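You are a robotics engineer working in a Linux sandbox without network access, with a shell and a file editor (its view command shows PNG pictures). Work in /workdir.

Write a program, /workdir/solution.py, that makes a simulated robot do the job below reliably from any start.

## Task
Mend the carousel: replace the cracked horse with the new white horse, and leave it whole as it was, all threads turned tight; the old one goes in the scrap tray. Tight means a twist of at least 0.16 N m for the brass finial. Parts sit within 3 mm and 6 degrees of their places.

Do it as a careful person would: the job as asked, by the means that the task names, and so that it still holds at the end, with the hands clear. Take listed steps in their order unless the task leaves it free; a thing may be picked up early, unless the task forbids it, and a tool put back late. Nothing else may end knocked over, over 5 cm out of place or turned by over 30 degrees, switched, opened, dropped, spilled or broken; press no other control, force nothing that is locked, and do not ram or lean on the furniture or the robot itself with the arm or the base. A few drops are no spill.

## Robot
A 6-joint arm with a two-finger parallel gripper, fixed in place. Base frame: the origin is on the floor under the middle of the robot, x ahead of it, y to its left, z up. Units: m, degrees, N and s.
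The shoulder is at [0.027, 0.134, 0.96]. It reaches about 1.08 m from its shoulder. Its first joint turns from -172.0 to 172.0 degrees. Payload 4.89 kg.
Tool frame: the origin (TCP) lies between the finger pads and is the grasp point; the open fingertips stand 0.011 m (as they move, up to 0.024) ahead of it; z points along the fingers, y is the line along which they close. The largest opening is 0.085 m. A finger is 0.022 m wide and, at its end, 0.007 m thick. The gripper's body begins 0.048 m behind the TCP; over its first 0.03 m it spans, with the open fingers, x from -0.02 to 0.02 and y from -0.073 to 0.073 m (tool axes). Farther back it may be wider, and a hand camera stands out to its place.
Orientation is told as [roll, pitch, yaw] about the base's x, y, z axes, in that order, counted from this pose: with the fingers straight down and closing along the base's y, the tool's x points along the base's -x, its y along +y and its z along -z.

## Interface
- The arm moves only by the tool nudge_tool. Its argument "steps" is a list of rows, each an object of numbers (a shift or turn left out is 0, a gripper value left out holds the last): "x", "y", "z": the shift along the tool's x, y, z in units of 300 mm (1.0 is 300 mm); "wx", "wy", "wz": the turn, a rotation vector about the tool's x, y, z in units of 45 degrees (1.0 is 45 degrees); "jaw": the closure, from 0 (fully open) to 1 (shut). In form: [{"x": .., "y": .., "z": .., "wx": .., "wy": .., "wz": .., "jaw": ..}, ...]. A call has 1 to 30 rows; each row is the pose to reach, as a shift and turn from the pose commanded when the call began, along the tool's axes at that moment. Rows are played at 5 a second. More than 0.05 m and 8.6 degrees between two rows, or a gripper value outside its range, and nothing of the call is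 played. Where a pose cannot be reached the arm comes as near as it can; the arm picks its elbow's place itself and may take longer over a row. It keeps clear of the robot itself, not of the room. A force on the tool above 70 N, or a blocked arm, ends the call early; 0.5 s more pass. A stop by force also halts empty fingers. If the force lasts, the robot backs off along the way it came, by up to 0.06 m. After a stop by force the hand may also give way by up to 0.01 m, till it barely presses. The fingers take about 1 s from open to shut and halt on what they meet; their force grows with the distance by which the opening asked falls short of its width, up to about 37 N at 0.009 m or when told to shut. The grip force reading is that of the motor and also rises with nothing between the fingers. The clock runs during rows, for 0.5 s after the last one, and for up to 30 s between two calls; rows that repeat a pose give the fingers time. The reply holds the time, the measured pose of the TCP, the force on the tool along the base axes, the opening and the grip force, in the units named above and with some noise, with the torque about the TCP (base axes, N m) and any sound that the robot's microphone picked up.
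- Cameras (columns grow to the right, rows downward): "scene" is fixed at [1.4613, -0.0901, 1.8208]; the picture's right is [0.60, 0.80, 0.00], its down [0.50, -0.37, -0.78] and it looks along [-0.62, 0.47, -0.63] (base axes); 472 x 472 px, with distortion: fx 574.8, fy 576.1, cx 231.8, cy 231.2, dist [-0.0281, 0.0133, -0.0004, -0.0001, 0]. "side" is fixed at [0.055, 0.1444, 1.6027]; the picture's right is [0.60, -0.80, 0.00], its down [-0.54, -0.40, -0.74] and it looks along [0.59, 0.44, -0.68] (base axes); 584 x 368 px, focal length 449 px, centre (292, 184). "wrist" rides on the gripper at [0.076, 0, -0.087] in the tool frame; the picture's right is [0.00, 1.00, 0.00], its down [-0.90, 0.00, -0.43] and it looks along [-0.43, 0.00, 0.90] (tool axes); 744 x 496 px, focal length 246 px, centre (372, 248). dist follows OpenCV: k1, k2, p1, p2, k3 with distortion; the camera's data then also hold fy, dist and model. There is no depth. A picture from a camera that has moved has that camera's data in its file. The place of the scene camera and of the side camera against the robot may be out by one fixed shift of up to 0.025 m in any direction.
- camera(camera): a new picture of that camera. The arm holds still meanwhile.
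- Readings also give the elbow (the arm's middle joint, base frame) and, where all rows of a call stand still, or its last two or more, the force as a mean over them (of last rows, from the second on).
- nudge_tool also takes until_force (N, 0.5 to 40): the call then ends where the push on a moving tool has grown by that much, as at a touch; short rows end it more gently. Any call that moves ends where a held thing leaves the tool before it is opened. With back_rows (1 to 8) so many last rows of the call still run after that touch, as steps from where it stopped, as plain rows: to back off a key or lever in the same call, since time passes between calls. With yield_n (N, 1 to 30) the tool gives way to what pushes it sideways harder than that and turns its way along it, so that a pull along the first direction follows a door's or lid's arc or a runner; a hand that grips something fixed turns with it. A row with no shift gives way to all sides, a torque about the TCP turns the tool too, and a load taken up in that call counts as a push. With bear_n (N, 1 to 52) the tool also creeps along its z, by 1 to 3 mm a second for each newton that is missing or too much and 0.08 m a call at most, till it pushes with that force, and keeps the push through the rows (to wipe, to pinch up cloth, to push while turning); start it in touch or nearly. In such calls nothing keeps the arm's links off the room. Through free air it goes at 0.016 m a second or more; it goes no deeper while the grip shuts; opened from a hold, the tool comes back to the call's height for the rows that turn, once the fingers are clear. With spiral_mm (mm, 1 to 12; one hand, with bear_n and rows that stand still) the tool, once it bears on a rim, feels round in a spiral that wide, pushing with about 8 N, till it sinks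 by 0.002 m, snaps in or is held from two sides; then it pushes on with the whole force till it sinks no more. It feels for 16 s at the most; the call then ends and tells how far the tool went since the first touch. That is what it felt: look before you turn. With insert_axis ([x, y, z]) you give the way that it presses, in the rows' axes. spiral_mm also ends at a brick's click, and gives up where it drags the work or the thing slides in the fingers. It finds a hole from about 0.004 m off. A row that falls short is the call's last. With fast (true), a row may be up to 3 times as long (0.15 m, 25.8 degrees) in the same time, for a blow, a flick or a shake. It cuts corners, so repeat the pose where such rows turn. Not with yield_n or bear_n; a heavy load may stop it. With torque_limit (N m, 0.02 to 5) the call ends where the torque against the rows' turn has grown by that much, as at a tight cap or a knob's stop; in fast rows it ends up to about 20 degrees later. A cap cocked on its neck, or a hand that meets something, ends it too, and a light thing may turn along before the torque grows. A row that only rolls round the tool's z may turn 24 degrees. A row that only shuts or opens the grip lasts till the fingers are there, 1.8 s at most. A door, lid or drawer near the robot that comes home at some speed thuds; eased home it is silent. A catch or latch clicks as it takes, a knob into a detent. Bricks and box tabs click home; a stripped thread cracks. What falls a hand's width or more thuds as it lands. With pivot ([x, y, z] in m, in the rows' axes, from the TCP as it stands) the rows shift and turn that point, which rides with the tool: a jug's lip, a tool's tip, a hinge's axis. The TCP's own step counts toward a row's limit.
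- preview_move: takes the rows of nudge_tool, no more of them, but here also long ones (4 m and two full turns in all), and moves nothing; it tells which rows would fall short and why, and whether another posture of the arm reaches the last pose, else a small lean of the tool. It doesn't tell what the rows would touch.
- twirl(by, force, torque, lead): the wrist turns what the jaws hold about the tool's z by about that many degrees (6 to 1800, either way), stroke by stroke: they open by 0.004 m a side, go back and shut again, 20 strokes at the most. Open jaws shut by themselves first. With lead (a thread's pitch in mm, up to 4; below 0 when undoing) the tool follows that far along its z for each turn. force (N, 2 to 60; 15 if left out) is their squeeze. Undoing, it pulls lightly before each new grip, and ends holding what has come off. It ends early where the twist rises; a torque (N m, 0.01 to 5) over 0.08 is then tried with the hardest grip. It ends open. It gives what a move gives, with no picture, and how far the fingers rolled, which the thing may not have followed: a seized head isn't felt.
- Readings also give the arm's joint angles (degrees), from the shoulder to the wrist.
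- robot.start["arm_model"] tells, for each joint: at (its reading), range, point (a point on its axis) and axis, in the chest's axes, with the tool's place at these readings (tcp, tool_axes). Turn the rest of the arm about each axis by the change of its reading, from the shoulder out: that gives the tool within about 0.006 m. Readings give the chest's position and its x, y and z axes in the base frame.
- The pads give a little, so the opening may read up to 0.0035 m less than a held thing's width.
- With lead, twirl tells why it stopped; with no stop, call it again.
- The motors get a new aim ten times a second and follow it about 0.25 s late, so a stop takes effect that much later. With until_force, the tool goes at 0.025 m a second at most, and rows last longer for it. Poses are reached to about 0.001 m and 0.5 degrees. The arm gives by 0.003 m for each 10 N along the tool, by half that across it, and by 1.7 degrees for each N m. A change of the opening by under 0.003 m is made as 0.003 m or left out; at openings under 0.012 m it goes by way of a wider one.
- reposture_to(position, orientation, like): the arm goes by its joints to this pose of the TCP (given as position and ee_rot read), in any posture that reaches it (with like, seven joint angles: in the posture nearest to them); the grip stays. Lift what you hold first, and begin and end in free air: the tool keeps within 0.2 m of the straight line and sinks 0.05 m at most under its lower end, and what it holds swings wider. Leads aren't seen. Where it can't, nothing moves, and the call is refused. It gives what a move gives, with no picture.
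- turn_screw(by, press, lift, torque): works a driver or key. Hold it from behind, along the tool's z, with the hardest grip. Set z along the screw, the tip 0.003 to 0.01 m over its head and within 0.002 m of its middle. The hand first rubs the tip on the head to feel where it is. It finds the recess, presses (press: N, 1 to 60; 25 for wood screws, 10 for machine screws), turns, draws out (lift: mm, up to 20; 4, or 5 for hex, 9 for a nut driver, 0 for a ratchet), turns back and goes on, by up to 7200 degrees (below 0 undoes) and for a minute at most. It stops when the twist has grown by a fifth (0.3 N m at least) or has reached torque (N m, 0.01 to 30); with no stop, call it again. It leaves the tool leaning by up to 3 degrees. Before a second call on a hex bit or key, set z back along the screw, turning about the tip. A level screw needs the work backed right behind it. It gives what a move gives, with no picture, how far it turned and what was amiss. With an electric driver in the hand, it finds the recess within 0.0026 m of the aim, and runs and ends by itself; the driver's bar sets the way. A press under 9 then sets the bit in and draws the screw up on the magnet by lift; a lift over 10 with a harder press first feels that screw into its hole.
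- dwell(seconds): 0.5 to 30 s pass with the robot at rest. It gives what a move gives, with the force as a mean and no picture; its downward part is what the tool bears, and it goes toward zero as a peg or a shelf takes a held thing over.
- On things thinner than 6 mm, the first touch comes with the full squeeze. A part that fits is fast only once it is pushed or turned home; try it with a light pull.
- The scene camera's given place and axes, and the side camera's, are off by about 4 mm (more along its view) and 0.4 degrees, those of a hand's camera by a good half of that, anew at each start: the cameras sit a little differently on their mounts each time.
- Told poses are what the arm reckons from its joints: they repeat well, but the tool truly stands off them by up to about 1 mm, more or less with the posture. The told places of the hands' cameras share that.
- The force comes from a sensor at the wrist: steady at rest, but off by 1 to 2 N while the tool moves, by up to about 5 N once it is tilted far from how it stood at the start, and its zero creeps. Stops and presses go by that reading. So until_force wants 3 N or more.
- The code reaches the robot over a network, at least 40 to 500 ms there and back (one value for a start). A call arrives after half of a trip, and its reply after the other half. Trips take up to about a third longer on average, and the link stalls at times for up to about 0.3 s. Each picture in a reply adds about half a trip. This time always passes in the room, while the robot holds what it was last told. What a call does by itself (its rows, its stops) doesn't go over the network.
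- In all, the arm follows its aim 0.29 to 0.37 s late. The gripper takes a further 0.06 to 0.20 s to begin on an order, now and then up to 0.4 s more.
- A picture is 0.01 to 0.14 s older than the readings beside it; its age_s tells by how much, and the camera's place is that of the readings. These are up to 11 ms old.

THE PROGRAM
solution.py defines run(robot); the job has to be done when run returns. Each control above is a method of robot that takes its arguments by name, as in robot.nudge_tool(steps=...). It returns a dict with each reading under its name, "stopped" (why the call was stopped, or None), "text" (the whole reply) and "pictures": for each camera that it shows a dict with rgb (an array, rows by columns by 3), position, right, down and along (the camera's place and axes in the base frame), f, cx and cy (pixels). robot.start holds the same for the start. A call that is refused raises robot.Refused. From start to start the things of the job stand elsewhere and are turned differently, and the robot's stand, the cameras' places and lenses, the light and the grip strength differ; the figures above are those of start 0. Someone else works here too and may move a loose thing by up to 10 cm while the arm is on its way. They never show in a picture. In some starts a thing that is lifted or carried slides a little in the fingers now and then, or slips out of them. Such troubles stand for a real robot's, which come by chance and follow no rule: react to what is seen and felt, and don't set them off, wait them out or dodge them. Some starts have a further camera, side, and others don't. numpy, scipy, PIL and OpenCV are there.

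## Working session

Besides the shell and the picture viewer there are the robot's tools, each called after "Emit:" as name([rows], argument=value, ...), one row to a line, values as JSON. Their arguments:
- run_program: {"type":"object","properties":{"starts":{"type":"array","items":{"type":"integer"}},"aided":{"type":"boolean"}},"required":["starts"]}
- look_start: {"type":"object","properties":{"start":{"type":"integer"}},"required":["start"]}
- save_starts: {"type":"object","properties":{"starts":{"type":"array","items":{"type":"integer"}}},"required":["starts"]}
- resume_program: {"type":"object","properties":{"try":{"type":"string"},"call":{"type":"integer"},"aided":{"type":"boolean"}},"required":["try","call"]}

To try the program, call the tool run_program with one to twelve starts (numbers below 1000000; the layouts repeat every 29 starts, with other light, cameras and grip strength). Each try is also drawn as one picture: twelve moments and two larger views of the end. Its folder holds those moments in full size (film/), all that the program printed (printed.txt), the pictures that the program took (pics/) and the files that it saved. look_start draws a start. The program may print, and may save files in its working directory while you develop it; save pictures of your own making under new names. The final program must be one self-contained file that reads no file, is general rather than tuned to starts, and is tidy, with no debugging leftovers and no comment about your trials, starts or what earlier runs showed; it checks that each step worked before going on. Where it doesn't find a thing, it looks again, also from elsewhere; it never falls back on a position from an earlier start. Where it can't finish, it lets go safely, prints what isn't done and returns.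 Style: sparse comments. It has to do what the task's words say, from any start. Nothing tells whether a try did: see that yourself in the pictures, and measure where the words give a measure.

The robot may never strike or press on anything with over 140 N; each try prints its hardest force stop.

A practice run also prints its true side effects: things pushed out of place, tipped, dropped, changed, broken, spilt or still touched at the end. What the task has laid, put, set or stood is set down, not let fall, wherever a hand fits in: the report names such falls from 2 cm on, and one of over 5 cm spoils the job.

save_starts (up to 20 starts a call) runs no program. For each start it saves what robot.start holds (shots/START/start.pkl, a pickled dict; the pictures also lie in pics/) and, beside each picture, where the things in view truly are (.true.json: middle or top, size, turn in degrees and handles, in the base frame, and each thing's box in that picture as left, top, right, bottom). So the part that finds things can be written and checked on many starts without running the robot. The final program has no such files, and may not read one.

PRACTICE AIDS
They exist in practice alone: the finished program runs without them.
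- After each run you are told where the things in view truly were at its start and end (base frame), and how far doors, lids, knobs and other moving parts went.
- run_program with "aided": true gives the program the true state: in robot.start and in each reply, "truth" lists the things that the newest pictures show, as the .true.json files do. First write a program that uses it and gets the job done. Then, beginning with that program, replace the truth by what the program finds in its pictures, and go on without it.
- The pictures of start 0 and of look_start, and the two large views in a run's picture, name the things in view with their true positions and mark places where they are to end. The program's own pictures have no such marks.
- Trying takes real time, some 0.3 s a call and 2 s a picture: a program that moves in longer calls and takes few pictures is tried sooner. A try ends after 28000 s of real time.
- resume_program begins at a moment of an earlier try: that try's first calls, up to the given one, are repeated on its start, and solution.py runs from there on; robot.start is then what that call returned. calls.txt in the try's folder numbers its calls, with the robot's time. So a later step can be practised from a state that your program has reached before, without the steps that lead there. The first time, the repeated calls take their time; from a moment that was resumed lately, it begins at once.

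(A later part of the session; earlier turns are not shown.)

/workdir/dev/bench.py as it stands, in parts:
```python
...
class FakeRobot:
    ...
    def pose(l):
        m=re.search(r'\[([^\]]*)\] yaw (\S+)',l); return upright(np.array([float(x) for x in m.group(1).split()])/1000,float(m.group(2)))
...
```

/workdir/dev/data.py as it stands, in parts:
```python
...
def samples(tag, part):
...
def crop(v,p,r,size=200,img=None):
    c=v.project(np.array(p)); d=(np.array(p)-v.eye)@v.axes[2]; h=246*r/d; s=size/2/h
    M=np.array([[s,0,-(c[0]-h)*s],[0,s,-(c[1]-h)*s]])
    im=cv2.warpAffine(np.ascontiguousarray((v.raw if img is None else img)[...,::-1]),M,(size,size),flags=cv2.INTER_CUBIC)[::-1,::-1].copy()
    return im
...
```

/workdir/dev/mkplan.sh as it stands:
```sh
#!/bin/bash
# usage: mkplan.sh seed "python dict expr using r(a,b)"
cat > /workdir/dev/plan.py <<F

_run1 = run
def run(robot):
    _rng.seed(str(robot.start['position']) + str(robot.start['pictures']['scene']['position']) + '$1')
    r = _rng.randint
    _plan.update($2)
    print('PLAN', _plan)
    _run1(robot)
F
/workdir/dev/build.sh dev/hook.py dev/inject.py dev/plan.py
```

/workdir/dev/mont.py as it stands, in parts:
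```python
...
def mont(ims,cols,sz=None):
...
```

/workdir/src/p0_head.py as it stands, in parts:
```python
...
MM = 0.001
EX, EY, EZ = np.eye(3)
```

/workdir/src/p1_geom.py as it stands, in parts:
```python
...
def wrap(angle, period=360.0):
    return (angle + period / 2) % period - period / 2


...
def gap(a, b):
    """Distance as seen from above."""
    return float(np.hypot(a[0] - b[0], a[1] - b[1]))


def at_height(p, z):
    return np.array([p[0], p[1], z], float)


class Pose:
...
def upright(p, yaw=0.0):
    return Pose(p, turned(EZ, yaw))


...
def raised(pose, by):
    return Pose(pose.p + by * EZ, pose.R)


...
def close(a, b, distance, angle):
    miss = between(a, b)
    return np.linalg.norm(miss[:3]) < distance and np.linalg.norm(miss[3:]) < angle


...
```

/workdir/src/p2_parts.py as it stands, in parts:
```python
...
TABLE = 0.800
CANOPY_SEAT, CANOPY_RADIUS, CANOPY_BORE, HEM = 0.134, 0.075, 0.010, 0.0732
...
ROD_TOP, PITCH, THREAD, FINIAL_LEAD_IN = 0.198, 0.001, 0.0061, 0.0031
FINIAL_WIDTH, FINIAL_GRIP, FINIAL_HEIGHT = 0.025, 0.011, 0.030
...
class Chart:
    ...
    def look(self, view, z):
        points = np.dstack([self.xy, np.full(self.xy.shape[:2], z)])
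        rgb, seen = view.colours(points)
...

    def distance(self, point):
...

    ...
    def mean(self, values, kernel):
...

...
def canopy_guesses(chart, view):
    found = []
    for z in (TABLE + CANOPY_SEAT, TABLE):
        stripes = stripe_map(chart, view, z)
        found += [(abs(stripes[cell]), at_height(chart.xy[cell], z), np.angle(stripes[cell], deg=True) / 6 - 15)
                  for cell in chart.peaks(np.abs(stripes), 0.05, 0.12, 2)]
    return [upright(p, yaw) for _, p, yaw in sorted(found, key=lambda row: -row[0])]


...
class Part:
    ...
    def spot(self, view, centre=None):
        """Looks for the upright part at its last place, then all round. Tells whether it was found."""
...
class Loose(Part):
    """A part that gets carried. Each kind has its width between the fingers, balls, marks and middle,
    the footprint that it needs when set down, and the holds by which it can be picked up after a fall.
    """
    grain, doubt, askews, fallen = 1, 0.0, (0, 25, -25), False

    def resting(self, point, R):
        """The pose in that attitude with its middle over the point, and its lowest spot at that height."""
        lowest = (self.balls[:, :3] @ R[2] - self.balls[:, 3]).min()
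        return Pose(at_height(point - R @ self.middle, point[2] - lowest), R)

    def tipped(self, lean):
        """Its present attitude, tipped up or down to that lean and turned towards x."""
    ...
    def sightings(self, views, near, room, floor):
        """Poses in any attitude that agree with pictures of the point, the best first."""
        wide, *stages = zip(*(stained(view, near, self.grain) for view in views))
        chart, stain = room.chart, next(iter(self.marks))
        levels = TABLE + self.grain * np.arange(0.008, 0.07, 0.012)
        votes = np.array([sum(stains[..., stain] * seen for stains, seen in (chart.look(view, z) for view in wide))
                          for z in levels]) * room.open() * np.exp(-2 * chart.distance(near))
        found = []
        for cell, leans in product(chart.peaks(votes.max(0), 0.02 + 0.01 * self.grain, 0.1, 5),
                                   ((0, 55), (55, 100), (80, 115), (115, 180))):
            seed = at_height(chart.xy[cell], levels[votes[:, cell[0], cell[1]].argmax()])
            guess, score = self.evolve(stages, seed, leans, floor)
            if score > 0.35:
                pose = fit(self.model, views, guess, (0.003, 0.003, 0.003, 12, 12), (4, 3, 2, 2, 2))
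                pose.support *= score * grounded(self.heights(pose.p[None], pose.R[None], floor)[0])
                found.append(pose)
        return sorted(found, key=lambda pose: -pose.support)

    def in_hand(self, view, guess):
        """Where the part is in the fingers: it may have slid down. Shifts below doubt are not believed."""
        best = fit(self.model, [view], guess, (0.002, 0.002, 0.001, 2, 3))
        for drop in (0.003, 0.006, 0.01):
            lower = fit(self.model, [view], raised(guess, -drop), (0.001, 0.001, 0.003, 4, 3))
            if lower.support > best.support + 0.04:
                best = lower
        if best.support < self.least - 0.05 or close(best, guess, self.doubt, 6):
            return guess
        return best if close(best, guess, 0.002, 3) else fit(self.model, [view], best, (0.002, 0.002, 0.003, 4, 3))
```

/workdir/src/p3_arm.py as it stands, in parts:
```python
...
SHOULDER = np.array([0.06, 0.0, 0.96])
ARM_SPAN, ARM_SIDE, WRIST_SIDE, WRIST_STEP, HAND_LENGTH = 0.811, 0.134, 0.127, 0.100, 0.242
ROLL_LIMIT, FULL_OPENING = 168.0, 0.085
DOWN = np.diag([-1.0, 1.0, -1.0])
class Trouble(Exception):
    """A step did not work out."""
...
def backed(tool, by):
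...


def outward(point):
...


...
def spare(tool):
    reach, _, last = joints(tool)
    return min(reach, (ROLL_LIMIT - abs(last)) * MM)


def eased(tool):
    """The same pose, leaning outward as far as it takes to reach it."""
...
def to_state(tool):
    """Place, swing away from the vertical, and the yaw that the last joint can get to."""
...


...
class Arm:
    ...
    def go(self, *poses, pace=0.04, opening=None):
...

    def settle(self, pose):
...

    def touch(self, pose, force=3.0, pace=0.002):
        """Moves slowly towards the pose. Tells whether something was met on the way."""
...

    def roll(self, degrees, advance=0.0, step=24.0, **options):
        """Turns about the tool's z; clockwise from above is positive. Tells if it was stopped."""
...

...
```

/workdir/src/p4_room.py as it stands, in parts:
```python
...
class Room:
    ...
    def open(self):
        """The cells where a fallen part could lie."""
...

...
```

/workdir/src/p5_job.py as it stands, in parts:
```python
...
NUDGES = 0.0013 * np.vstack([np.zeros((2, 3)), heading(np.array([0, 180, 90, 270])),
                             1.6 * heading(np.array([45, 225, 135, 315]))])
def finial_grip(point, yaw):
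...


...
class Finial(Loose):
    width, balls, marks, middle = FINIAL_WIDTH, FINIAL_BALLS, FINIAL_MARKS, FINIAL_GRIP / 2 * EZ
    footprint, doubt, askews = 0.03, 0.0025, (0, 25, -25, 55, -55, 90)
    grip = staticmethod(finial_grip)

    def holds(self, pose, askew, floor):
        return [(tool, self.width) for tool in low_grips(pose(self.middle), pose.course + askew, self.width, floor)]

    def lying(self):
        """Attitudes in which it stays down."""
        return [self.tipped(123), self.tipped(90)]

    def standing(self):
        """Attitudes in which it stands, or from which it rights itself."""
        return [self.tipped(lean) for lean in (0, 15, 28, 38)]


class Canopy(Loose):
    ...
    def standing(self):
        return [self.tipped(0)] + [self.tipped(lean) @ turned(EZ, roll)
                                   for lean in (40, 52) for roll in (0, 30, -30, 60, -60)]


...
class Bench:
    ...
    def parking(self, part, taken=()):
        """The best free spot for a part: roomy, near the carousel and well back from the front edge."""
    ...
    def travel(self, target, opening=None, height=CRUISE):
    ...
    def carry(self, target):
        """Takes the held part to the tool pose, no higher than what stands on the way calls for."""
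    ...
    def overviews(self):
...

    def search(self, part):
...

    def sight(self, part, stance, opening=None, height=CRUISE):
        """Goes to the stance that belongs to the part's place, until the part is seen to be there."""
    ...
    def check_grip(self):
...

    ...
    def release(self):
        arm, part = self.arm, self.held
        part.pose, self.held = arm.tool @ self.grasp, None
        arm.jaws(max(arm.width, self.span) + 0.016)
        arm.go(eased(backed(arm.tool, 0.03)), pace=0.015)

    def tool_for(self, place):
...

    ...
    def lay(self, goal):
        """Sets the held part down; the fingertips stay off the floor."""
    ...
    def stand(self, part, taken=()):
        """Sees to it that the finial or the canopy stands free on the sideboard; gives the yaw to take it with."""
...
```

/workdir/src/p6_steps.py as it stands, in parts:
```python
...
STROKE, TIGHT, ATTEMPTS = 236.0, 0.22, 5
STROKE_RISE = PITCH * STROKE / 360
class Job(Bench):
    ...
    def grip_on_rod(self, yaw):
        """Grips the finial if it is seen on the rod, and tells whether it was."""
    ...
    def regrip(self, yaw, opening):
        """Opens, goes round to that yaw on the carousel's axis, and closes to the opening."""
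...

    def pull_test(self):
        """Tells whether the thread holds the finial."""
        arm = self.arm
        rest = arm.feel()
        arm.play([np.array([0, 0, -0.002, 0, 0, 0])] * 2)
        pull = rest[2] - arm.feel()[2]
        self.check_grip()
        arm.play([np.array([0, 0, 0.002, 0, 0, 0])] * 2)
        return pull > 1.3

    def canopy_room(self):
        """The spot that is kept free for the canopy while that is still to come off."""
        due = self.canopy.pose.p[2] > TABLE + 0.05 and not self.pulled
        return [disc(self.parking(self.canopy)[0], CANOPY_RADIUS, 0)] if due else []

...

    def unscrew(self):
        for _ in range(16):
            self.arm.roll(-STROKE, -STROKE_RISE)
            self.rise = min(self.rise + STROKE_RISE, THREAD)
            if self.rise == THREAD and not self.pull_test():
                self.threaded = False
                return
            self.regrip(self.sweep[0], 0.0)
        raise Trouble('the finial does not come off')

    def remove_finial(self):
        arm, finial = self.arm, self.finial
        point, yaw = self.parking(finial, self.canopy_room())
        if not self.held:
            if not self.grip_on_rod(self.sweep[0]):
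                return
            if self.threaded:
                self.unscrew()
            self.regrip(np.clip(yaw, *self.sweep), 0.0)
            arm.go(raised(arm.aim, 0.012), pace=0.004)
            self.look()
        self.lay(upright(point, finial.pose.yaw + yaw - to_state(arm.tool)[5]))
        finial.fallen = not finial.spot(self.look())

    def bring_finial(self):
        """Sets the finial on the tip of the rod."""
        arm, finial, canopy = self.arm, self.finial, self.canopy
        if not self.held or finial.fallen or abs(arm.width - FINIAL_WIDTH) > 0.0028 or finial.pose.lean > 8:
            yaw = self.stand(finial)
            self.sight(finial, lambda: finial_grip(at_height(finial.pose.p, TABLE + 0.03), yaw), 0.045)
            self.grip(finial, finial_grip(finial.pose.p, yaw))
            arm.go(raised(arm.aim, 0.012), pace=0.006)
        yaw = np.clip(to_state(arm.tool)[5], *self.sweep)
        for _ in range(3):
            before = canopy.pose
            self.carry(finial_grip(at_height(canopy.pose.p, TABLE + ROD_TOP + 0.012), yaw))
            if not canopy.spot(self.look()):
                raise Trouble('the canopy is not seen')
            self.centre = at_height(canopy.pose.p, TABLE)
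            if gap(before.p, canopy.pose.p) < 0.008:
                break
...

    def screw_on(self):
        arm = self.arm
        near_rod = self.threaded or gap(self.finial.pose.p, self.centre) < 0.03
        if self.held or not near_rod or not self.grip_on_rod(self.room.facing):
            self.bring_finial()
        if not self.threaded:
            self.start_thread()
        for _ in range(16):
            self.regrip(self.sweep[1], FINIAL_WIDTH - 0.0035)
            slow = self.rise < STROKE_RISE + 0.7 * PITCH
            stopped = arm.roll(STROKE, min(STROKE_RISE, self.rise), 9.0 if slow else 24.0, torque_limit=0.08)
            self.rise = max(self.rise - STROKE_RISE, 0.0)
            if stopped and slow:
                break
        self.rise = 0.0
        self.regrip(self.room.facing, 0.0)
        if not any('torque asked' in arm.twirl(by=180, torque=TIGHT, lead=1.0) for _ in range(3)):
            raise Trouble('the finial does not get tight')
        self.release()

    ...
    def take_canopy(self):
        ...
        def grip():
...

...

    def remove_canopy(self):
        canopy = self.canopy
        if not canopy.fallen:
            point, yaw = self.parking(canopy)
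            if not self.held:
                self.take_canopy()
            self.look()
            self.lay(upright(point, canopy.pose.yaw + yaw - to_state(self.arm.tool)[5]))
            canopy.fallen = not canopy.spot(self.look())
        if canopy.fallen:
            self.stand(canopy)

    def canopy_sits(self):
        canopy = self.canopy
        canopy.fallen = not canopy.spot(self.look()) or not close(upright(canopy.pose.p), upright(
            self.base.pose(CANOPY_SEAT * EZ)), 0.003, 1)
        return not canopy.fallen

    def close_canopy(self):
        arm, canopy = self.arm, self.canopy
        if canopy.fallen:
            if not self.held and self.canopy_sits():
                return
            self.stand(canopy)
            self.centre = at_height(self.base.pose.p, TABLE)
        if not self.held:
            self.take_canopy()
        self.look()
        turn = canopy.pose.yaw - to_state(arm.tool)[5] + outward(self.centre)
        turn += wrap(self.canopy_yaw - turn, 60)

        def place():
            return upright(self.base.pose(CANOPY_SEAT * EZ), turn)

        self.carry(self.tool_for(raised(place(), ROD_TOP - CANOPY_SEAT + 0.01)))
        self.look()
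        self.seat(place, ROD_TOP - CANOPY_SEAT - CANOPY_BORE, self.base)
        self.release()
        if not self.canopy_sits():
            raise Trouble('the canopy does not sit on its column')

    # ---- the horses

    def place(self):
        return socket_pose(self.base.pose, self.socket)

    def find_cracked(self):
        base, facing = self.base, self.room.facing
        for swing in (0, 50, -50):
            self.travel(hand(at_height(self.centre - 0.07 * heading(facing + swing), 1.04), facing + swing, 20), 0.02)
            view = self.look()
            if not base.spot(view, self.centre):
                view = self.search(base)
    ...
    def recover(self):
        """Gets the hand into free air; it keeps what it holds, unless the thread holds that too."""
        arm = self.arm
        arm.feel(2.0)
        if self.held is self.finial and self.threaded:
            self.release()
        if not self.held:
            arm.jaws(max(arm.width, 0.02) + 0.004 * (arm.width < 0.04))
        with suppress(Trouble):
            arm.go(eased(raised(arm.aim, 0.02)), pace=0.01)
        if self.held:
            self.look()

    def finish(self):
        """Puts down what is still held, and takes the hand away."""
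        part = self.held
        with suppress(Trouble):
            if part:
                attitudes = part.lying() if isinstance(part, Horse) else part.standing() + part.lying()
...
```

```bash
cd /workdir && python3 - <<'E'
s=open('src/p6_steps.py').read()
a=s.index("    def pull_test(self):"); b=s.index("    def canopy_room(self):")
s=s[:a]+'''    def pull_test(self, force):
        """Tells whether the thread holds the finial; if not, it is lifted off the rod."""
        arm = self.arm
        low = arm.tool.p[2]
        arm.touch(raised(arm.aim, 0.008), force)
        self.check_grip()
        self.threaded = arm.tool.p[2] < low + 0.0015
        if not self.threaded:
            arm.go(Pose(at_height(arm.aim.p, low + 0.012), arm.aim.R), pace=0.004)
        return self.threaded

'''+s[b:]
a=s.index("    def unscrew(self):"); b=s.index("    def screw_on(self):")
s=s[:a]+'''    def unscrew(self):
        for _ in range(16):
            if self.threaded:
                self.arm.roll(-STROKE, -STROKE_RISE)
                self.rise = min(self.rise + STROKE_RISE, THREAD)
            if self.rise == THREAD and not self.pull_test(3.0):
                return
            self.regrip(self.sweep[0], 0.0)
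        raise Trouble('the finial does not come off')

    def remove_finial(self):
        finial = self.finial
        point, yaw = self.parking(finial, self.canopy_room())
        if not self.held:
            if not self.grip_on_rod(self.sweep[0]):
                return
            self.unscrew()
        self.look()
        self.lay(upright(point, finial.pose.yaw + yaw - to_state(self.arm.tool)[5]))
        finial.fallen = not finial.spot(self.look())

    def take_finial(self):
        finial = self.finial
        yaw = self.stand(finial)
        self.sight(finial, lambda: finial_grip(at_height(finial.pose.p, TABLE + 0.03), yaw), 0.045)
        self.grip(finial, finial_grip(finial.pose.p, yaw))
        self.arm.go(raised(self.arm.aim, 0.012), pace=0.006)

    def over_rod(self):
        """Takes the held finial over the tip of the rod, with the wrist wound up for a stroke."""
        canopy = self.canopy
        for _ in range(4):
            self.centre = at_height(canopy.pose.p, TABLE)
            self.carry(finial_grip(self.centre + (ROD_TOP + 0.012) * EZ, self.sweep[1]))
            if not canopy.spot(self.look()):
                self.search(canopy)
            elif gap(self.centre, canopy.pose.p) < 0.008:
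                return
        raise Trouble('the canopy does not stay put')

    def start_thread(self):
        """The fingers keep hold of the finial until its thread has caught."""
        arm = self.arm
        for nudge in NUDGES:
            self.over_rod()
            tip = at_height(self.canopy.pose.p + nudge, TABLE + ROD_TOP)
            above = self.tool_for(upright(tip + 0.003 * EZ, self.finial.pose.yaw))
            arm.settle(above)
            arm.touch(raised(above, -0.012))
            self.check_grip()
            arm.roll(STROKE, step=12.0, bear_n=4.0)
            if self.pull_test(7.0):
                self.rise = THREAD - STROKE_RISE
                return
        raise Trouble('the thread does not catch')

'''+s[b:]
s=s.replace('''        near_rod = self.threaded or gap(self.finial.pose.p, self.centre) < 0.03
        if self.held or not near_rod or not self.grip_on_rod(self.room.facing):
            self.bring_finial()
        if not self.threaded:
''','''        if self.held:
            ready = not finial.fallen and abs(arm.width - FINIAL_WIDTH) < 0.0028 and finial.pose.lean < 8
        else:
            ready = gap(finial.pose.p, self.canopy.pose.p) < 0.03 and self.grip_on_rod(self.room.facing)
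        if not ready:
            self.take_finial()
        if not self.threaded:
''').replace('''    def screw_on(self):
        arm = self.arm
''','''    def screw_on(self):
        arm, finial = self.arm, self.finial
''')
a=s.index("    def remove_canopy(self):"); b=s.index("    # ---- the horses")
s=s[:a]+'''    def canopy_sits(self):
        """Looks whether the canopy is on its column."""
        canopy, seat = self.canopy, upright(self.centre + CANOPY_SEAT * EZ, self.canopy.pose.yaw)
        if canopy.fallen:
            self.travel(next(self.overviews()))
        before, canopy.pose = canopy.pose, seat
        sits = canopy.spot(self.look()) and close(upright(canopy.pose.p), upright(seat.p), 0.005, 1)
        canopy.pose, canopy.fallen = canopy.pose if sits else before, not sits
        return sits

    def remove_canopy(self):
        canopy = self.canopy
        if not canopy.fallen or not self.held and self.canopy_sits():
            point, yaw = self.parking(canopy)
            if not self.held:
                self.take_canopy()
            self.look()
            self.lay(upright(point, canopy.pose.yaw + yaw - to_state(self.arm.tool)[5]))
            canopy.fallen = not canopy.spot(self.look())
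        if canopy.fallen:
            self.stand(canopy)

    def close_canopy(self):
        arm, canopy = self.arm, self.canopy
        if canopy.fallen:
            if not self.held and self.canopy_sits():
                return
            self.stand(canopy)
        if not self.held:
            self.take_canopy()
        self.look()
        facing = canopy.pose.yaw - to_state(arm.tool)[5] + outward(self.centre)
        turn = self.canopy_yaw + (facing - self.canopy_yaw - wrap(facing - self.canopy_yaw, 60))

        def place():
            return upright(self.base.pose(CANOPY_SEAT * EZ), turn)

        self.carry(self.tool_for(raised(place(), ROD_TOP - CANOPY_SEAT + 0.01)))
        self.look()
        self.seat(place, ROD_TOP - CANOPY_SEAT - CANOPY_BORE, self.base)
        self.release()
        self.centre = at_height(self.base.pose.p, TABLE)
        if not self.canopy_sits():
            raise Trouble('the canopy does not sit on its column')

'''+s[b:]
open('src/p6_steps.py','w').write(s)
E
python3 - <<'E'
import sys; sys.path.insert(0,'/workdir')
from dev.data import *
ims=[]
for n in ('v13','v14','v15','v37','v38','v39'):
    v=V('021_start5',n); im=np.ascontiguousarray(v.raw[::-1,::-1,::-1]); im=cv2.resize(im,(496,331)); cv2.putText(im,n,(4,18),0,0.6,(0,255,255),2); ims.append(im)
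cv2.imwrite('/workdir/dev/m1.png',mont(ims,3))
E
sed -n 112,121p runs/021_start5/printed.txt | cut -c1-150;  sed -n 159,163p runs/021_start5/printed.txt | cut -c1-200
```

```text
  #89 167.0 recover.feel [0.3982, 0.6897, 1.0199] [0.1, -14.9, 63.5] F[0.81, -0.26, -0.96] T0.03 w0.0000 g27 q6 -10  
  #90 168.5 recover.go [0.3982, 0.6896, 1.0396] [0.1, -14.9, 63.5] F[0.6, 0.5, -1.1] T0.00 w0.0000 g27 q6 -10  
LOOK v12 #91 168.5 recover.look [0.3982, 0.6896, 1.0396] [0.1, -14.9, 63.5]
  #92 171.0 remove_canopy.stand.locate.close_ups.travel.go [0.3799, 0.6529, 1.0758] [0.0, -10.4, 64.0] F[0.23, -0.39, -0.71] T0.00 w0.0452 g0 q6 -11  
LOOK v13 #93 171.0 remove_canopy.stand.locate.close_ups.look [0.3799, 0.6529, 1.0758] [0.0, -10.4, 64.0]
  #94 175.2 remove_canopy.stand.locate.close_ups.travel.go [0.3561, 0.7073, 1.0763] [0.2, -10.0, -16.3] F[-0.47, -0.85, -0.17] T0.03 w0.0452 g0 q6 76 
LOOK v14 #95 175.2 remove_canopy.stand.locate.close_ups.look [0.3561, 0.7073, 1.0763] [0.2, -10.0, -16.3]
  #96 180.9 remove_canopy.stand.locate.close_ups.travel.go [0.4353, 0.6685, 1.0757] [0.9, -9.0, 136.6] F[0.1, 0.2, -0.4] T0.03 w0.0452 g0 q6 -89  
  #97 182.5 remove_canopy.stand.locate.close_ups.travel.go [0.4385, 0.6662, 1.0759] [-0.1, -10.2, 143.9] F[0.06, -0.07, -0.34] T0.03 w0.0452 g0 q6 -97
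LOOK v15 #98 182.5 remove_canopy.stand.locate.close_ups.look [0.4385, 0.6662, 1.0759] [-0.1, -10.2, 143.9]
SIGHTINGS canopy ['v28', 'v29', 'v30'] near [ 70. 716. 810.] 0.01 [288. 878. 872.] lean 52 course 45 | 0.01 [274. 895. 874.] lean 50 course 32  TRUE [0.409, 0.634, 0.878] yaw 25.0 tilt 68 z [0.772, 0.
  #131 300.1 remove_canopy.stand.locate.close_ups.travel.go [0.0584, 0.4711, 1.0764] [5.5, -24.5, 71.8] F[0.8, 0.9, -0.8] T0.04 w0.0452 g0 q6 -1  ["out of reach, approached as far as the arm can: row 
Could not take the canopy off: the arm fell short.
  #132 302.8 recover.feel [0.0584, 0.4713, 1.0764] [5.5, -24.4, 71.7] F[1.0, 0.78, -0.72] T0.06 w0.0452 g0 q6 -1  
  #133 303.7 recover.jaws [0.0584, 0.4713, 1.0764] [5.5, -24.4, 71.7] F[1.04, 0.77, -0.73] T0.06 w0.0452 g0 q6 -1  
```

View /workdir/dev/m1.png

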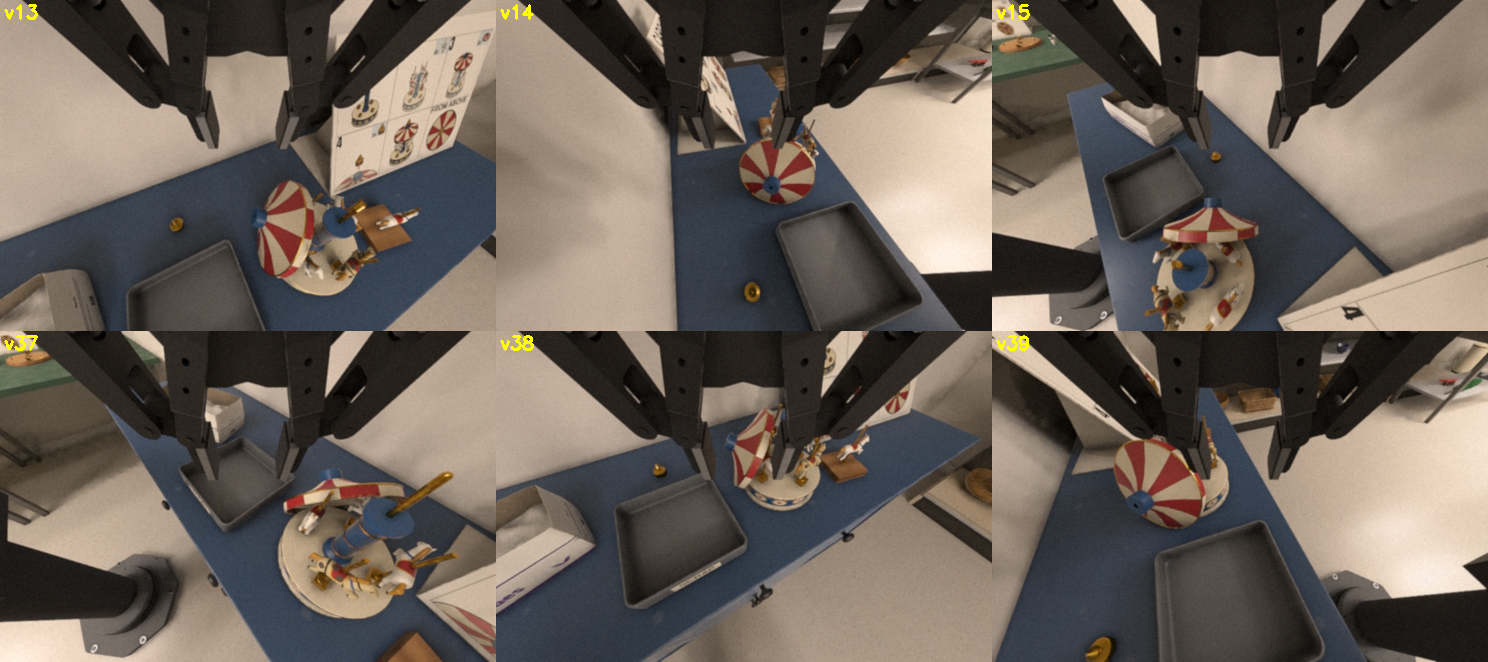

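```bash
cd /workdir && sed -n 160p runs/021_start5/printed.txt | cut -c190-600; python3 - <<'E'
s=open('src/p2_parts.py').read()
old=s[s.index("        chart, stain = room.chart, next(iter(self.marks))"):s.index("        found = []\n        for cell, leans")]
new='''        chart, levels = room.chart, TABLE + self.grain * np.arange(0.008, 0.07, 0.012)
        votes = np.array([np.mean([(stains[..., list(self.marks)].prod(2) * seen + 0.001) ** 0.3
                                   for stains, seen in (chart.look(view, z) for view in wide)], 0) for z in levels])
        votes *= room.open() * np.exp(-2 * chart.distance(near))
'''
s=s.replace(old,new)
open('src/p2_parts.py','w').write(s)
E
(python3 -m dev.find 021_start5 canopy 2>&1 | cut -c1-170 > dev/o1.txt &  python3 -m dev.find 018 canopy 2>&1 | cut -c1-170 > dev/o2.txt; wait); cat dev/o1.txt dev/o2.txt
```

```text
m can: row 15 (row 15: the arm would meet the robot's body; short by 0.01 m and 3.0 degrees)"]
021_start5 canopy v13 3 true tilt 68 8.2s 0.63 d[ 0 -1  0] lean 68 | 0.63 d[ 0 -1  0] lean 68 WRONG 0.08 d[ 86 -37  13] lean 125
021_start5 canopy v16 3 true tilt 68 8.4s 0.73 d[ 0 -1 -1] lean 68 | 0.73 d[ 0 -1 -1] lean 68 WRONG 0.06 d[ 33 -18   8] lean 132
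021_start5 canopy v19 3 true tilt 68 8.3s 0.41 d[ 0 -1 -1] lean 68 | 0.41 d[ 0 -1 -1] lean 67 WRONG 0.09 d[ 27 -17  27] lean 113
021_start5 canopy v22 3 true tilt 68 7.9s 0.09 d[428  29  -6] lean 47 | 0.08 d[406   9  -1] lean 66 WRONG 0.09 d[428  29  -6] lean 47
021_start5 canopy v25 3 true tilt 68 8.2s 0.27 d[ 0 -1 -1] lean 68 | 0.27 d[ 0 -1 -1] lean 68 WRONG 0.08 d[ 70 -58  27] lean 112
021_start5 canopy v28 3 true tilt 68 8.0s 0.66 d[ 0 -1  0] lean 68 | 0.65 d[ 0 -1  0] lean 68 WRONG 0.10 d[-12 -26  27] lean 110
021_start5 canopy v31 3 true tilt 68 8.0s 0.62 d[ 0 -1 -1] lean 68 | 0.62 d[ 0 -1 -1] lean 68 WRONG 0.07 d[ 83 -35  15] lean 125
021_start5 canopy v34 3 true tilt 68 7.9s 0.69 d[ 0 -1 -1] lean 68 | 0.68 d[ 0 -1 -1] lean 68 WRONG 0.06 d[ 0 -2 19] lean 123
021_start5 canopy v37 3 true tilt 68 7.6s 0.39 d[ 0 -1 -1] lean 68 | 0.38 d[ 0 -1 -1] lean 68 WRONG 0.06 d[-24 -48  41] lean 79
021_start5 canopy v40 3 true tilt 68 7.6s 0.60 d[ 0 -1 -1] lean 68 | 0.59 d[ 0 -1 -1] lean 68 WRONG 0.09 d[ 23 -33  13] lean 126
021_start5 canopy v44 3 true tilt 180 8.0s 0.66 d[ 0 -1 -2] lean 179 | 0.65 d[ 0 -1 -2] lean 179 WRONG 0.07 d[-2 -2 46] lean 99
021_start5 canopy v48 3 true tilt 145 7.5s 0.61 d[ 0 -2 -2] lean 145 | 0.60 d[ 0 -2 -2] lean 145 WRONG 0.06 d[-15   5  31] lean 33
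021_start5 canopy v52 3 true tilt 145 7.3s 0.58 d[ 0  0 -2] lean 145 | 0.55 d[ 0 -1 -2] lean 145 WRONG 0.05 d[ 15 112  25] lean 118
021_start5 canopy v56 3 true tilt 180 7.3s 0.67 d[ 0 -1 -1] lean 179 | 0.66 d[ 0 -1 -1] lean 179 WRONG 0.08 d[ 7  3 32] lean 116
021_start5 canopy v60 3 true tilt 144 7.4s 0.60 d[ 1 -2 -1] lean 144 | 0.59 d[ 1 -2 -1] lean 144 WRONG 0.07 d[15 44 24] lean 122
021_start5 canopy v64 3 true tilt 0 7.6s 0.60 d[ 0 -1  0] lean 0 | 0.60 d[ 0 -1  0] lean 0 WRONG 0.08 d[ 7 -9  1] lean 149
018_start2 canopy v26 3 true tilt 145 7.9s 0.66 d[ 0  0 -1] lean 144 | 0.66 d[ 0  0 -1] lean 144 WRONG 0.07 d[  0 -27  34] lean 107
018_start3 canopy v26 2 true tilt 145 6.4s 0.14 d[253 -79  34] lean 112 | 0.14 d[  3 -23  22] lean 151 WRONG 0.14 d[253 -79  34] lean 112
018_start5 canopy v32 3 true tilt 145 8.0s 0.64 d[ 1 -1 -3] lean 145 | 0.63 d[ 1 -1 -3] lean 145 WRONG 0.06 d[-5 19 29] lean 30
018_start6 canopy v30 3 true tilt 0 8.5s 0.95 d[-1 -1  1] lean 0 | 0.95 d[-1 -1  1] lean 0 WRONG 0.05 d[ -7 -20  47] lean 52
018_start7 canopy v31 3 true tilt 0 8.2s 0.91 d[ 1 -1  1] lean 0 | 0.91 d[ 1 -1  1] lean 0 WRONG 0.05 d[-38 -51  41] lean 105
018_start9 canopy v27 2 true tilt 180 6.5s 0.70 d[ 2  1 -1] lean 179 | 0.68 d[ 2  1 -1] lean 179 WRONG 0.13 d[10 60  5] lean 145
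018_start10 canopy v28 2 true tilt 0 6.6s 0.85 d[ 0 -1  1] lean 0 | 0.85 d[0 0 0] lean 0 WRONG 0.13 d[-13  -5   0] lean 157
018_start11 canopy v30 3 true tilt 0 7.8s 0.97 d[0 0 1] lean 0 | 0.97 d[0 0 1] lean 0 WRONG 0.06 d[-12  41  25] lean 124
018_start15 canopy v26 3 true tilt 0 7.6s 0.98 d[-1  0  1] lean 0 | 0.98 d[-1  0  1] lean 0 WRONG 0.06 d[-80  57  38] lean 111
018_start17 canopy v32 3 true tilt 0 7.8s 0.95 d[-1 -1  1] lean 0 | 0.95 d[-1 -1  0] lean 0 WRONG 0.03 d[ -8 -17  42] lean 46
018_start18 canopy v31 3 true tilt 0 7.9s 0.95 d[-1  0  0] lean 0 | 0.95 d[-1  0  0] lean 0 WRONG 0.06 d[-6  5 33] lean 116
018_start19 canopy v32 3 true tilt 0 7.6s 0.98 d[ 0 -1  1] lean 0 | 0.98 d[ 0 -1  1] lean 0 WRONG 0.09 d[-10  40  26] lean 124
```

```bash
cd /workdir && cat > dev/track.py <<'E'
import sys,pickle,glob,os
run,name=sys.argv[1],sys.argv[2]; last=None; lastn=None
for f in sorted(glob.glob(f'/workdir/runs/{run}/v*.pkl'),key=lambda s:int(os.path.basename(s)[1:-4])):
    d=pickle.load(open(f,'rb'))
    for t in d['truth'] or []:
        if t['name']==name:
            c=t.get('centre',t.get('top'))
            if last is None or abs(c[0]-last[0])+abs(c[1]-last[1])>0.0025: print(lastn,'->',os.path.basename(f),c,t.get('yaw'),t.get('tilt'),d['who']); last=c
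            lastn=os.path.basename(f); break
E
for r in 1 5 10; do echo == $r; python3 dev/track.py 021_start$r 'scrap tray'; python3 dev/track.py 021_start$r 'carousel base'; done
sed -i 's/0.02 + 0.01 \* self.grain, 0.1, 5)/0.02 + 0.01 * self.grain, 0.14, 5)/' src/p2_parts.py
(python3 -m dev.find 019_start4 finial 2>&1 | cut -c1-150 | tail -9 > dev/o1.txt;  python3 -m dev.find 018 'new horse' 2>&1 | cut -c1-150 >> dev/o1.txt ) &  python3 -m dev.find 018 finial 2>&1 | cut -c1-150 > dev/o2.txt; wait; cat dev/o1.txt dev/o2.txt
```

```text
== 1
None -> v00.pkl [0.255, 0.565, 0.804] 0.0 None survey.search
v28.pkl -> v29.pkl [0.252, 0.557, 0.804] 0.0 None remove_canopy.stand.locate.close_ups.look
None -> v00.pkl [0.474, 0.638, 0.899] 10.0 0 survey.search
== 5
None -> v00.pkl [0.255, 0.565, 0.804] 0.0 None survey.search
v55.pkl -> v56.pkl [0.251, 0.55, 0.804] -5.0 None remove_canopy.stand.locate.close_ups.look
v63.pkl -> v64.pkl [0.248, 0.536, 0.804] -10.0 None remove_canopy.stand.locate.close_ups.look
None -> v00.pkl [0.47, 0.58, 0.899] 9.0 0 survey.search
v42.pkl -> v43.pkl [0.466, 0.572, 0.899] 15.0 0 remove_canopy.stand.lay.look
== 10
None -> v00.pkl [0.255, 0.665, 0.804] 0.0 None survey.search
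v11.pkl -> v12.pkl [0.232, 0.635, 0.804] -5.0 None recover.look
None -> v00.pkl [0.475, 0.674, 0.899] 20.0 0 survey.search
019_start4 finial v82 3 true tilt 121 3.1s 0.78 d[ 0  0 -1] lean 123 | 0.78 d[ 0 -1 -1] lean 123 WRONG 0.37 d[-5  4  6] lean 8
019_start4 finial v86 3 true tilt 123 3.1s 0.80 d[ 0  0 -1] lean 125 | 0.80 d[ 0  0 -1] lean 125 WRONG 0.51 d[-7  0 12] lean 8
019_start4 finial v90 3 true tilt 121 3.1s 0.83 d[ 0  0 -2] lean 124 | 0.83 d[ 0  0 -2] lean 124 WRONG 0.37 d[-7 -2 11] lean 6
019_start4 finial v94 3 true tilt 121 3.0s 0.71 d[ 1  0 -1] lean 125 | 0.69 d[ 1  0 -1] lean 124 WRONG 0.50 d[ 5 -5 11] lean 4
019_start4 finial v98 3 true tilt 123 3.0s 0.76 d[ 0  0 -2] lean 125 | 0.76 d[ 0  0 -2] lean 125 WRONG 0.37 d[6 1 7] lean 18
019_start4 finial v101 3 true tilt 123 3.1s 0.75 d[ 0  0 -1] lean 128 | 0.74 d[ 0  0 -1] lean 128 WRONG 0.32 d[5 2 9] lean 11
019_start4 finial v104 3 true tilt 123 3.1s 0.13 d[ -97 -128    5] lean 103 | 0.12 d[ -91 -144    8] lean 96 WRONG 0.13 d[ -97 -128    5] lean 103
019_start4 finial v107 3 true tilt 123 2.6s  WRONG 
019_start4 finial v112 3 true tilt 123 3.0s 0.12 d[-146 -117    7] lean 126 | 0.11 d[-146 -117    7] lean 127 WRONG 0.12 d[-146 -117    7] lean 126
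018_start5 new horse v26 3 true tilt 90 3.5s 0.67 d[ 1 -2 -1] lean 91 | 0.67 d[ 1 -2 -1] lean 91 WRONG 0.19 d[135 171  27] lean 52
018_start6 new horse v24 3 true tilt 103 3.5s 0.80 d[-2 -1 -1] lean 104 | 0.80 d[-2 -1 -1] lean 104 WRONG 0.68 d[64  4 -7] lean 91
018_start7 new horse v25 3 true tilt 90 3.5s 0.83 d[1 0 0] lean 90 | 0.82 d[1 0 1] lean 90 WRONG 0.17 d[245 179  21] lean 61
018_start9 new horse v23 2 true tilt 0 2.9s 0.35 d[-10 -10  12] lean 7 | 0.30 d[-3 -4 10] lean 8 WRONG 0.29 d[-9 -9 10] lean 171
018_start10 new horse v22 3 true tilt 0 3.6s 0.25 d[154 134 -25] lean 126 | 0.18 d[  9  -3 -11] lean 77 WRONG 0.25 d[154 134 -25] lean 126
018_start17 new horse v26 3 true tilt 0 3.5s 0.16 d[140 128 -23] lean 56 | 0.16 d[-1 -2  8] lean 3 WRONG 0.16 d[140 128 -23] lean 56
018_start18 new horse v25 3 true tilt 0 3.5s 0.19 d[202 143 -24] lean 59 | 0.18 d[182 140 -29] lean 63 WRONG 0.19 d[202 143 -24] lean 59
018_start19 new horse v26 3 true tilt 76 3.5s 0.64 d[0 0 1] lean 75 | 0.63 d[0 0 1] lean 75 WRONG 0.14 d[ 8 -9 19] lean 18
018_start3 finial v08 3 true tilt 123 3.2s 0.48 d[ 1  0 -2] lean 124 | 0.48 d[ 1  0 -2] lean 124 WRONG 0.46 d[-9  3  8] lean 37
018_start5 finial v08 3 true tilt 0 3.2s 0.60 d[ 0 -1  0] lean 4 | 0.58 d[ 0 -1  0] lean 3 WRONG 0.17 d[ 0  1 -5] lean 113
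018_start6 finial v08 2 true tilt 123 2.5s 0.34 d[1 1 3] lean 91 | 0.34 d[1 1 3] lean 91 WRONG 0.34 d[1 1 3] lean 91
018_start7 finial v08 2 true tilt 90 2.7s 0.70 d[ 0 -1  0] lean 92 | 0.69 d[ 0 -1  0] lean 92 WRONG 0.38 d[ 6 -2  5] lean 50
018_start9 finial v08 3 true tilt 0 3.2s 0.16 d[  4   3 -27] lean 57 | 0.15 d[  4   2 -27] lean 60 WRONG 0.16 d[  4   3 -27] lean 57
018_start10 finial v08 3 true tilt 0 3.0s 0.63 d[ 0 -1  0] lean 2 | 0.62 d[ 1 -2  0] lean 13 WRONG 0.13 d[ 2  3 -9] lean 133
018_start11 finial v08 3 true tilt 0 3.1s 0.47 d[0 0 0] lean 2 | 0.47 d[0 0 0] lean 2 WRONG 0.18 d[ 3  1 -8] lean 124
018_start15 finial v08 2 true tilt 0 2.5s 0.70 d[-2  0  0] lean 10 | 0.70 d[-1  0  0] lean 6 WRONG 0.30 d[  6   3 -11] lean 119
018_start17 finial v08 3 true tilt 0 3.0s 0.71 d[-1  0  0] lean 9 | 0.71 d[-1  0  0] lean 9 WRONG 0.18 d[ 3  1 -8] lean 140
018_start18 finial v08 3 true tilt 123 3.3s 0.07 d[  98 -127   24] lean 39 | 0.07 d[  98 -127   24] lean 39 WRONG 0.07 d[  98 -127   24] lean 39
018_start19 finial v08 3 true tilt 123 3.2s 0.62 d[ 0  0 -2] lean 126 | 0.62 d[ 0  0 -2] lean 126 WRONG 0.35 d[ 4 -4  7] lean 29
```

```bash
cd /workdir && grep -E "^SIGHTINGS finial \['v(101|104|107|112)" runs/019_start4/printed.txt | cut -c1-230; python3 - <<'E'
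import sys; sys.path.insert(0,'/workdir')
from dev.data import *
ims=[]
for s in samples('018','finial'):
    if s['run'] in ('018_start18','018_start9','018_start3'):
        print(s['run'],s['true'])
        for n in s['near']: ims.append(crop(V(s['run'],n),s['true']['centre'],0.07,160))
for n in ('v104','v105','v106'):
    v=V('019_start4',n); t=tru(v,'brass finial')
    if t: ims.append(crop(v,t[0]['centre'],0.07,160))
cv2.imwrite('/workdir/dev/m1.png',mont(ims,6))
E
```

```text
SIGHTINGS finial ['v101', 'v102', 'v103'] near [400. 788. 810.] 0.75 [451. 745. 808.] lean 128 course -147 | 0.74 [451. 745. 808.] lean 128 course -147  TRUE [0.451, 0.745, 0.809] yaw 160.0 tilt 123 z [0.786, 0.832]
SIGHTINGS finial ['v104', 'v105', 'v106'] near [440. 568. 810.] 0.16 [508. 654. 846.] lean 152 course 82 | 0.15 [555. 596. 841.] lean 149 course 23  TRUE [0.451, 0.745, 0.809] yaw 160.0 tilt 123 z [0.786, 0.832]
SIGHTINGS finial ['v107', 'v108', 'v109'] near [720. 608. 810.] 0.22 [609. 630. 844.] lean 69 course -44 | 0.21 [609. 631. 843.] lean 64 course -36  TRUE [0.451, 0.745, 0.809] yaw 160.0 tilt 123 z [0.786, 0.832]
SIGHTINGS finial ['v112', 'v113', 'v114'] near [160. 568. 810.]   TRUE [0.451, 0.745, 0.809] yaw 160.0 tilt 123 z [0.786, 0.832]
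018_start3 {'name': 'brass finial', 'centre': [0.478, 0.721, 0.809], 'size': [0.025, 0.025, 0.03], 'yaw': 27.0, 'tilt': 123, 'foot_top_z': [0.786, 0.832]}
018_start9 {'name': 'brass finial', 'centre': [0.388, 0.787, 0.85], 'size': [0.025, 0.025, 0.03], 'yaw': 171.0, 'tilt': 0, 'foot_top_z': [0.835, 0.865]}
018_start18 {'name': 'brass finial', 'centre': [0.53, 0.64, 0.809], 'size': [0.025, 0.025, 0.03], 'yaw': -57.0, 'tilt': 123, 'foot_top_z': [0.788, 0.83]}
```

View /workdir/dev/m1.png

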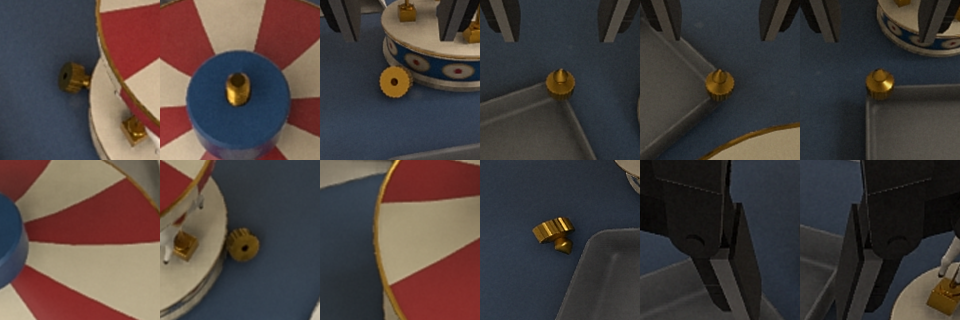

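```bash
cd /workdir && python3 - <<'E'
def sub(f,a,b):
    s=open(f).read(); assert s.count(a)==1,(f,a,s.count(a)); open(f,'w').write(s.replace(a,b))
sub('src/p2_parts.py',"    grain, doubt, askews, fallen = 1, 0.0, (0, 25, -25), False","    grain, doubt, trust, askews, fallen = 1, 0.0, 0.45, (0, 25, -25), False")
sub('src/p2_parts.py',"best.support < self.least - 0.05 or","best.support < self.trust or")
sub('src/p5_job.py',"    footprint, doubt, askews = 0.03, 0.0025, (0, 25, -25, 55, -55, 90)","    footprint, doubt, trust, askews = 0.03, 0.0025, 0.63, (0, 25, -25, 55, -55, 90)")
sub('src/p5_job.py',"for lean in (40, 52) for roll","for lean in (52, 60) for roll")
sub('src/p5_job.py',"arm.go(eased(backed(arm.tool, 0.03)), pace=0.015)","arm.go(eased(backed(arm.tool, 0.03 if self.span == part.width else 0.06)), pace=0.015)")
sub('src/p3_arm.py',"    return min(reach, (ROLL_LIMIT - abs(last)) * MM)","    return min(reach, (ROLL_LIMIT - abs(last)) * MM, gap(backed(tool, HAND_LENGTH).p, SHOULDER) - ARM_NEAR)")
sub('src/p3_arm.py',"ROLL_LIMIT, FULL_OPENING = 168.0, 0.085","ARM_NEAR, ROLL_LIMIT, FULL_OPENING = 0.355, 168.0, 0.085")
E
dev/build.sh; python3 dev/lint.py; dev/mkplan.sh b "{'finial': [r(1,14), r(3,18)]}"
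```

```text
1880 solution.py
unused FINIAL_LEAD_IN
unused run
attrs stored never loaded set()
2000 solution.py
```

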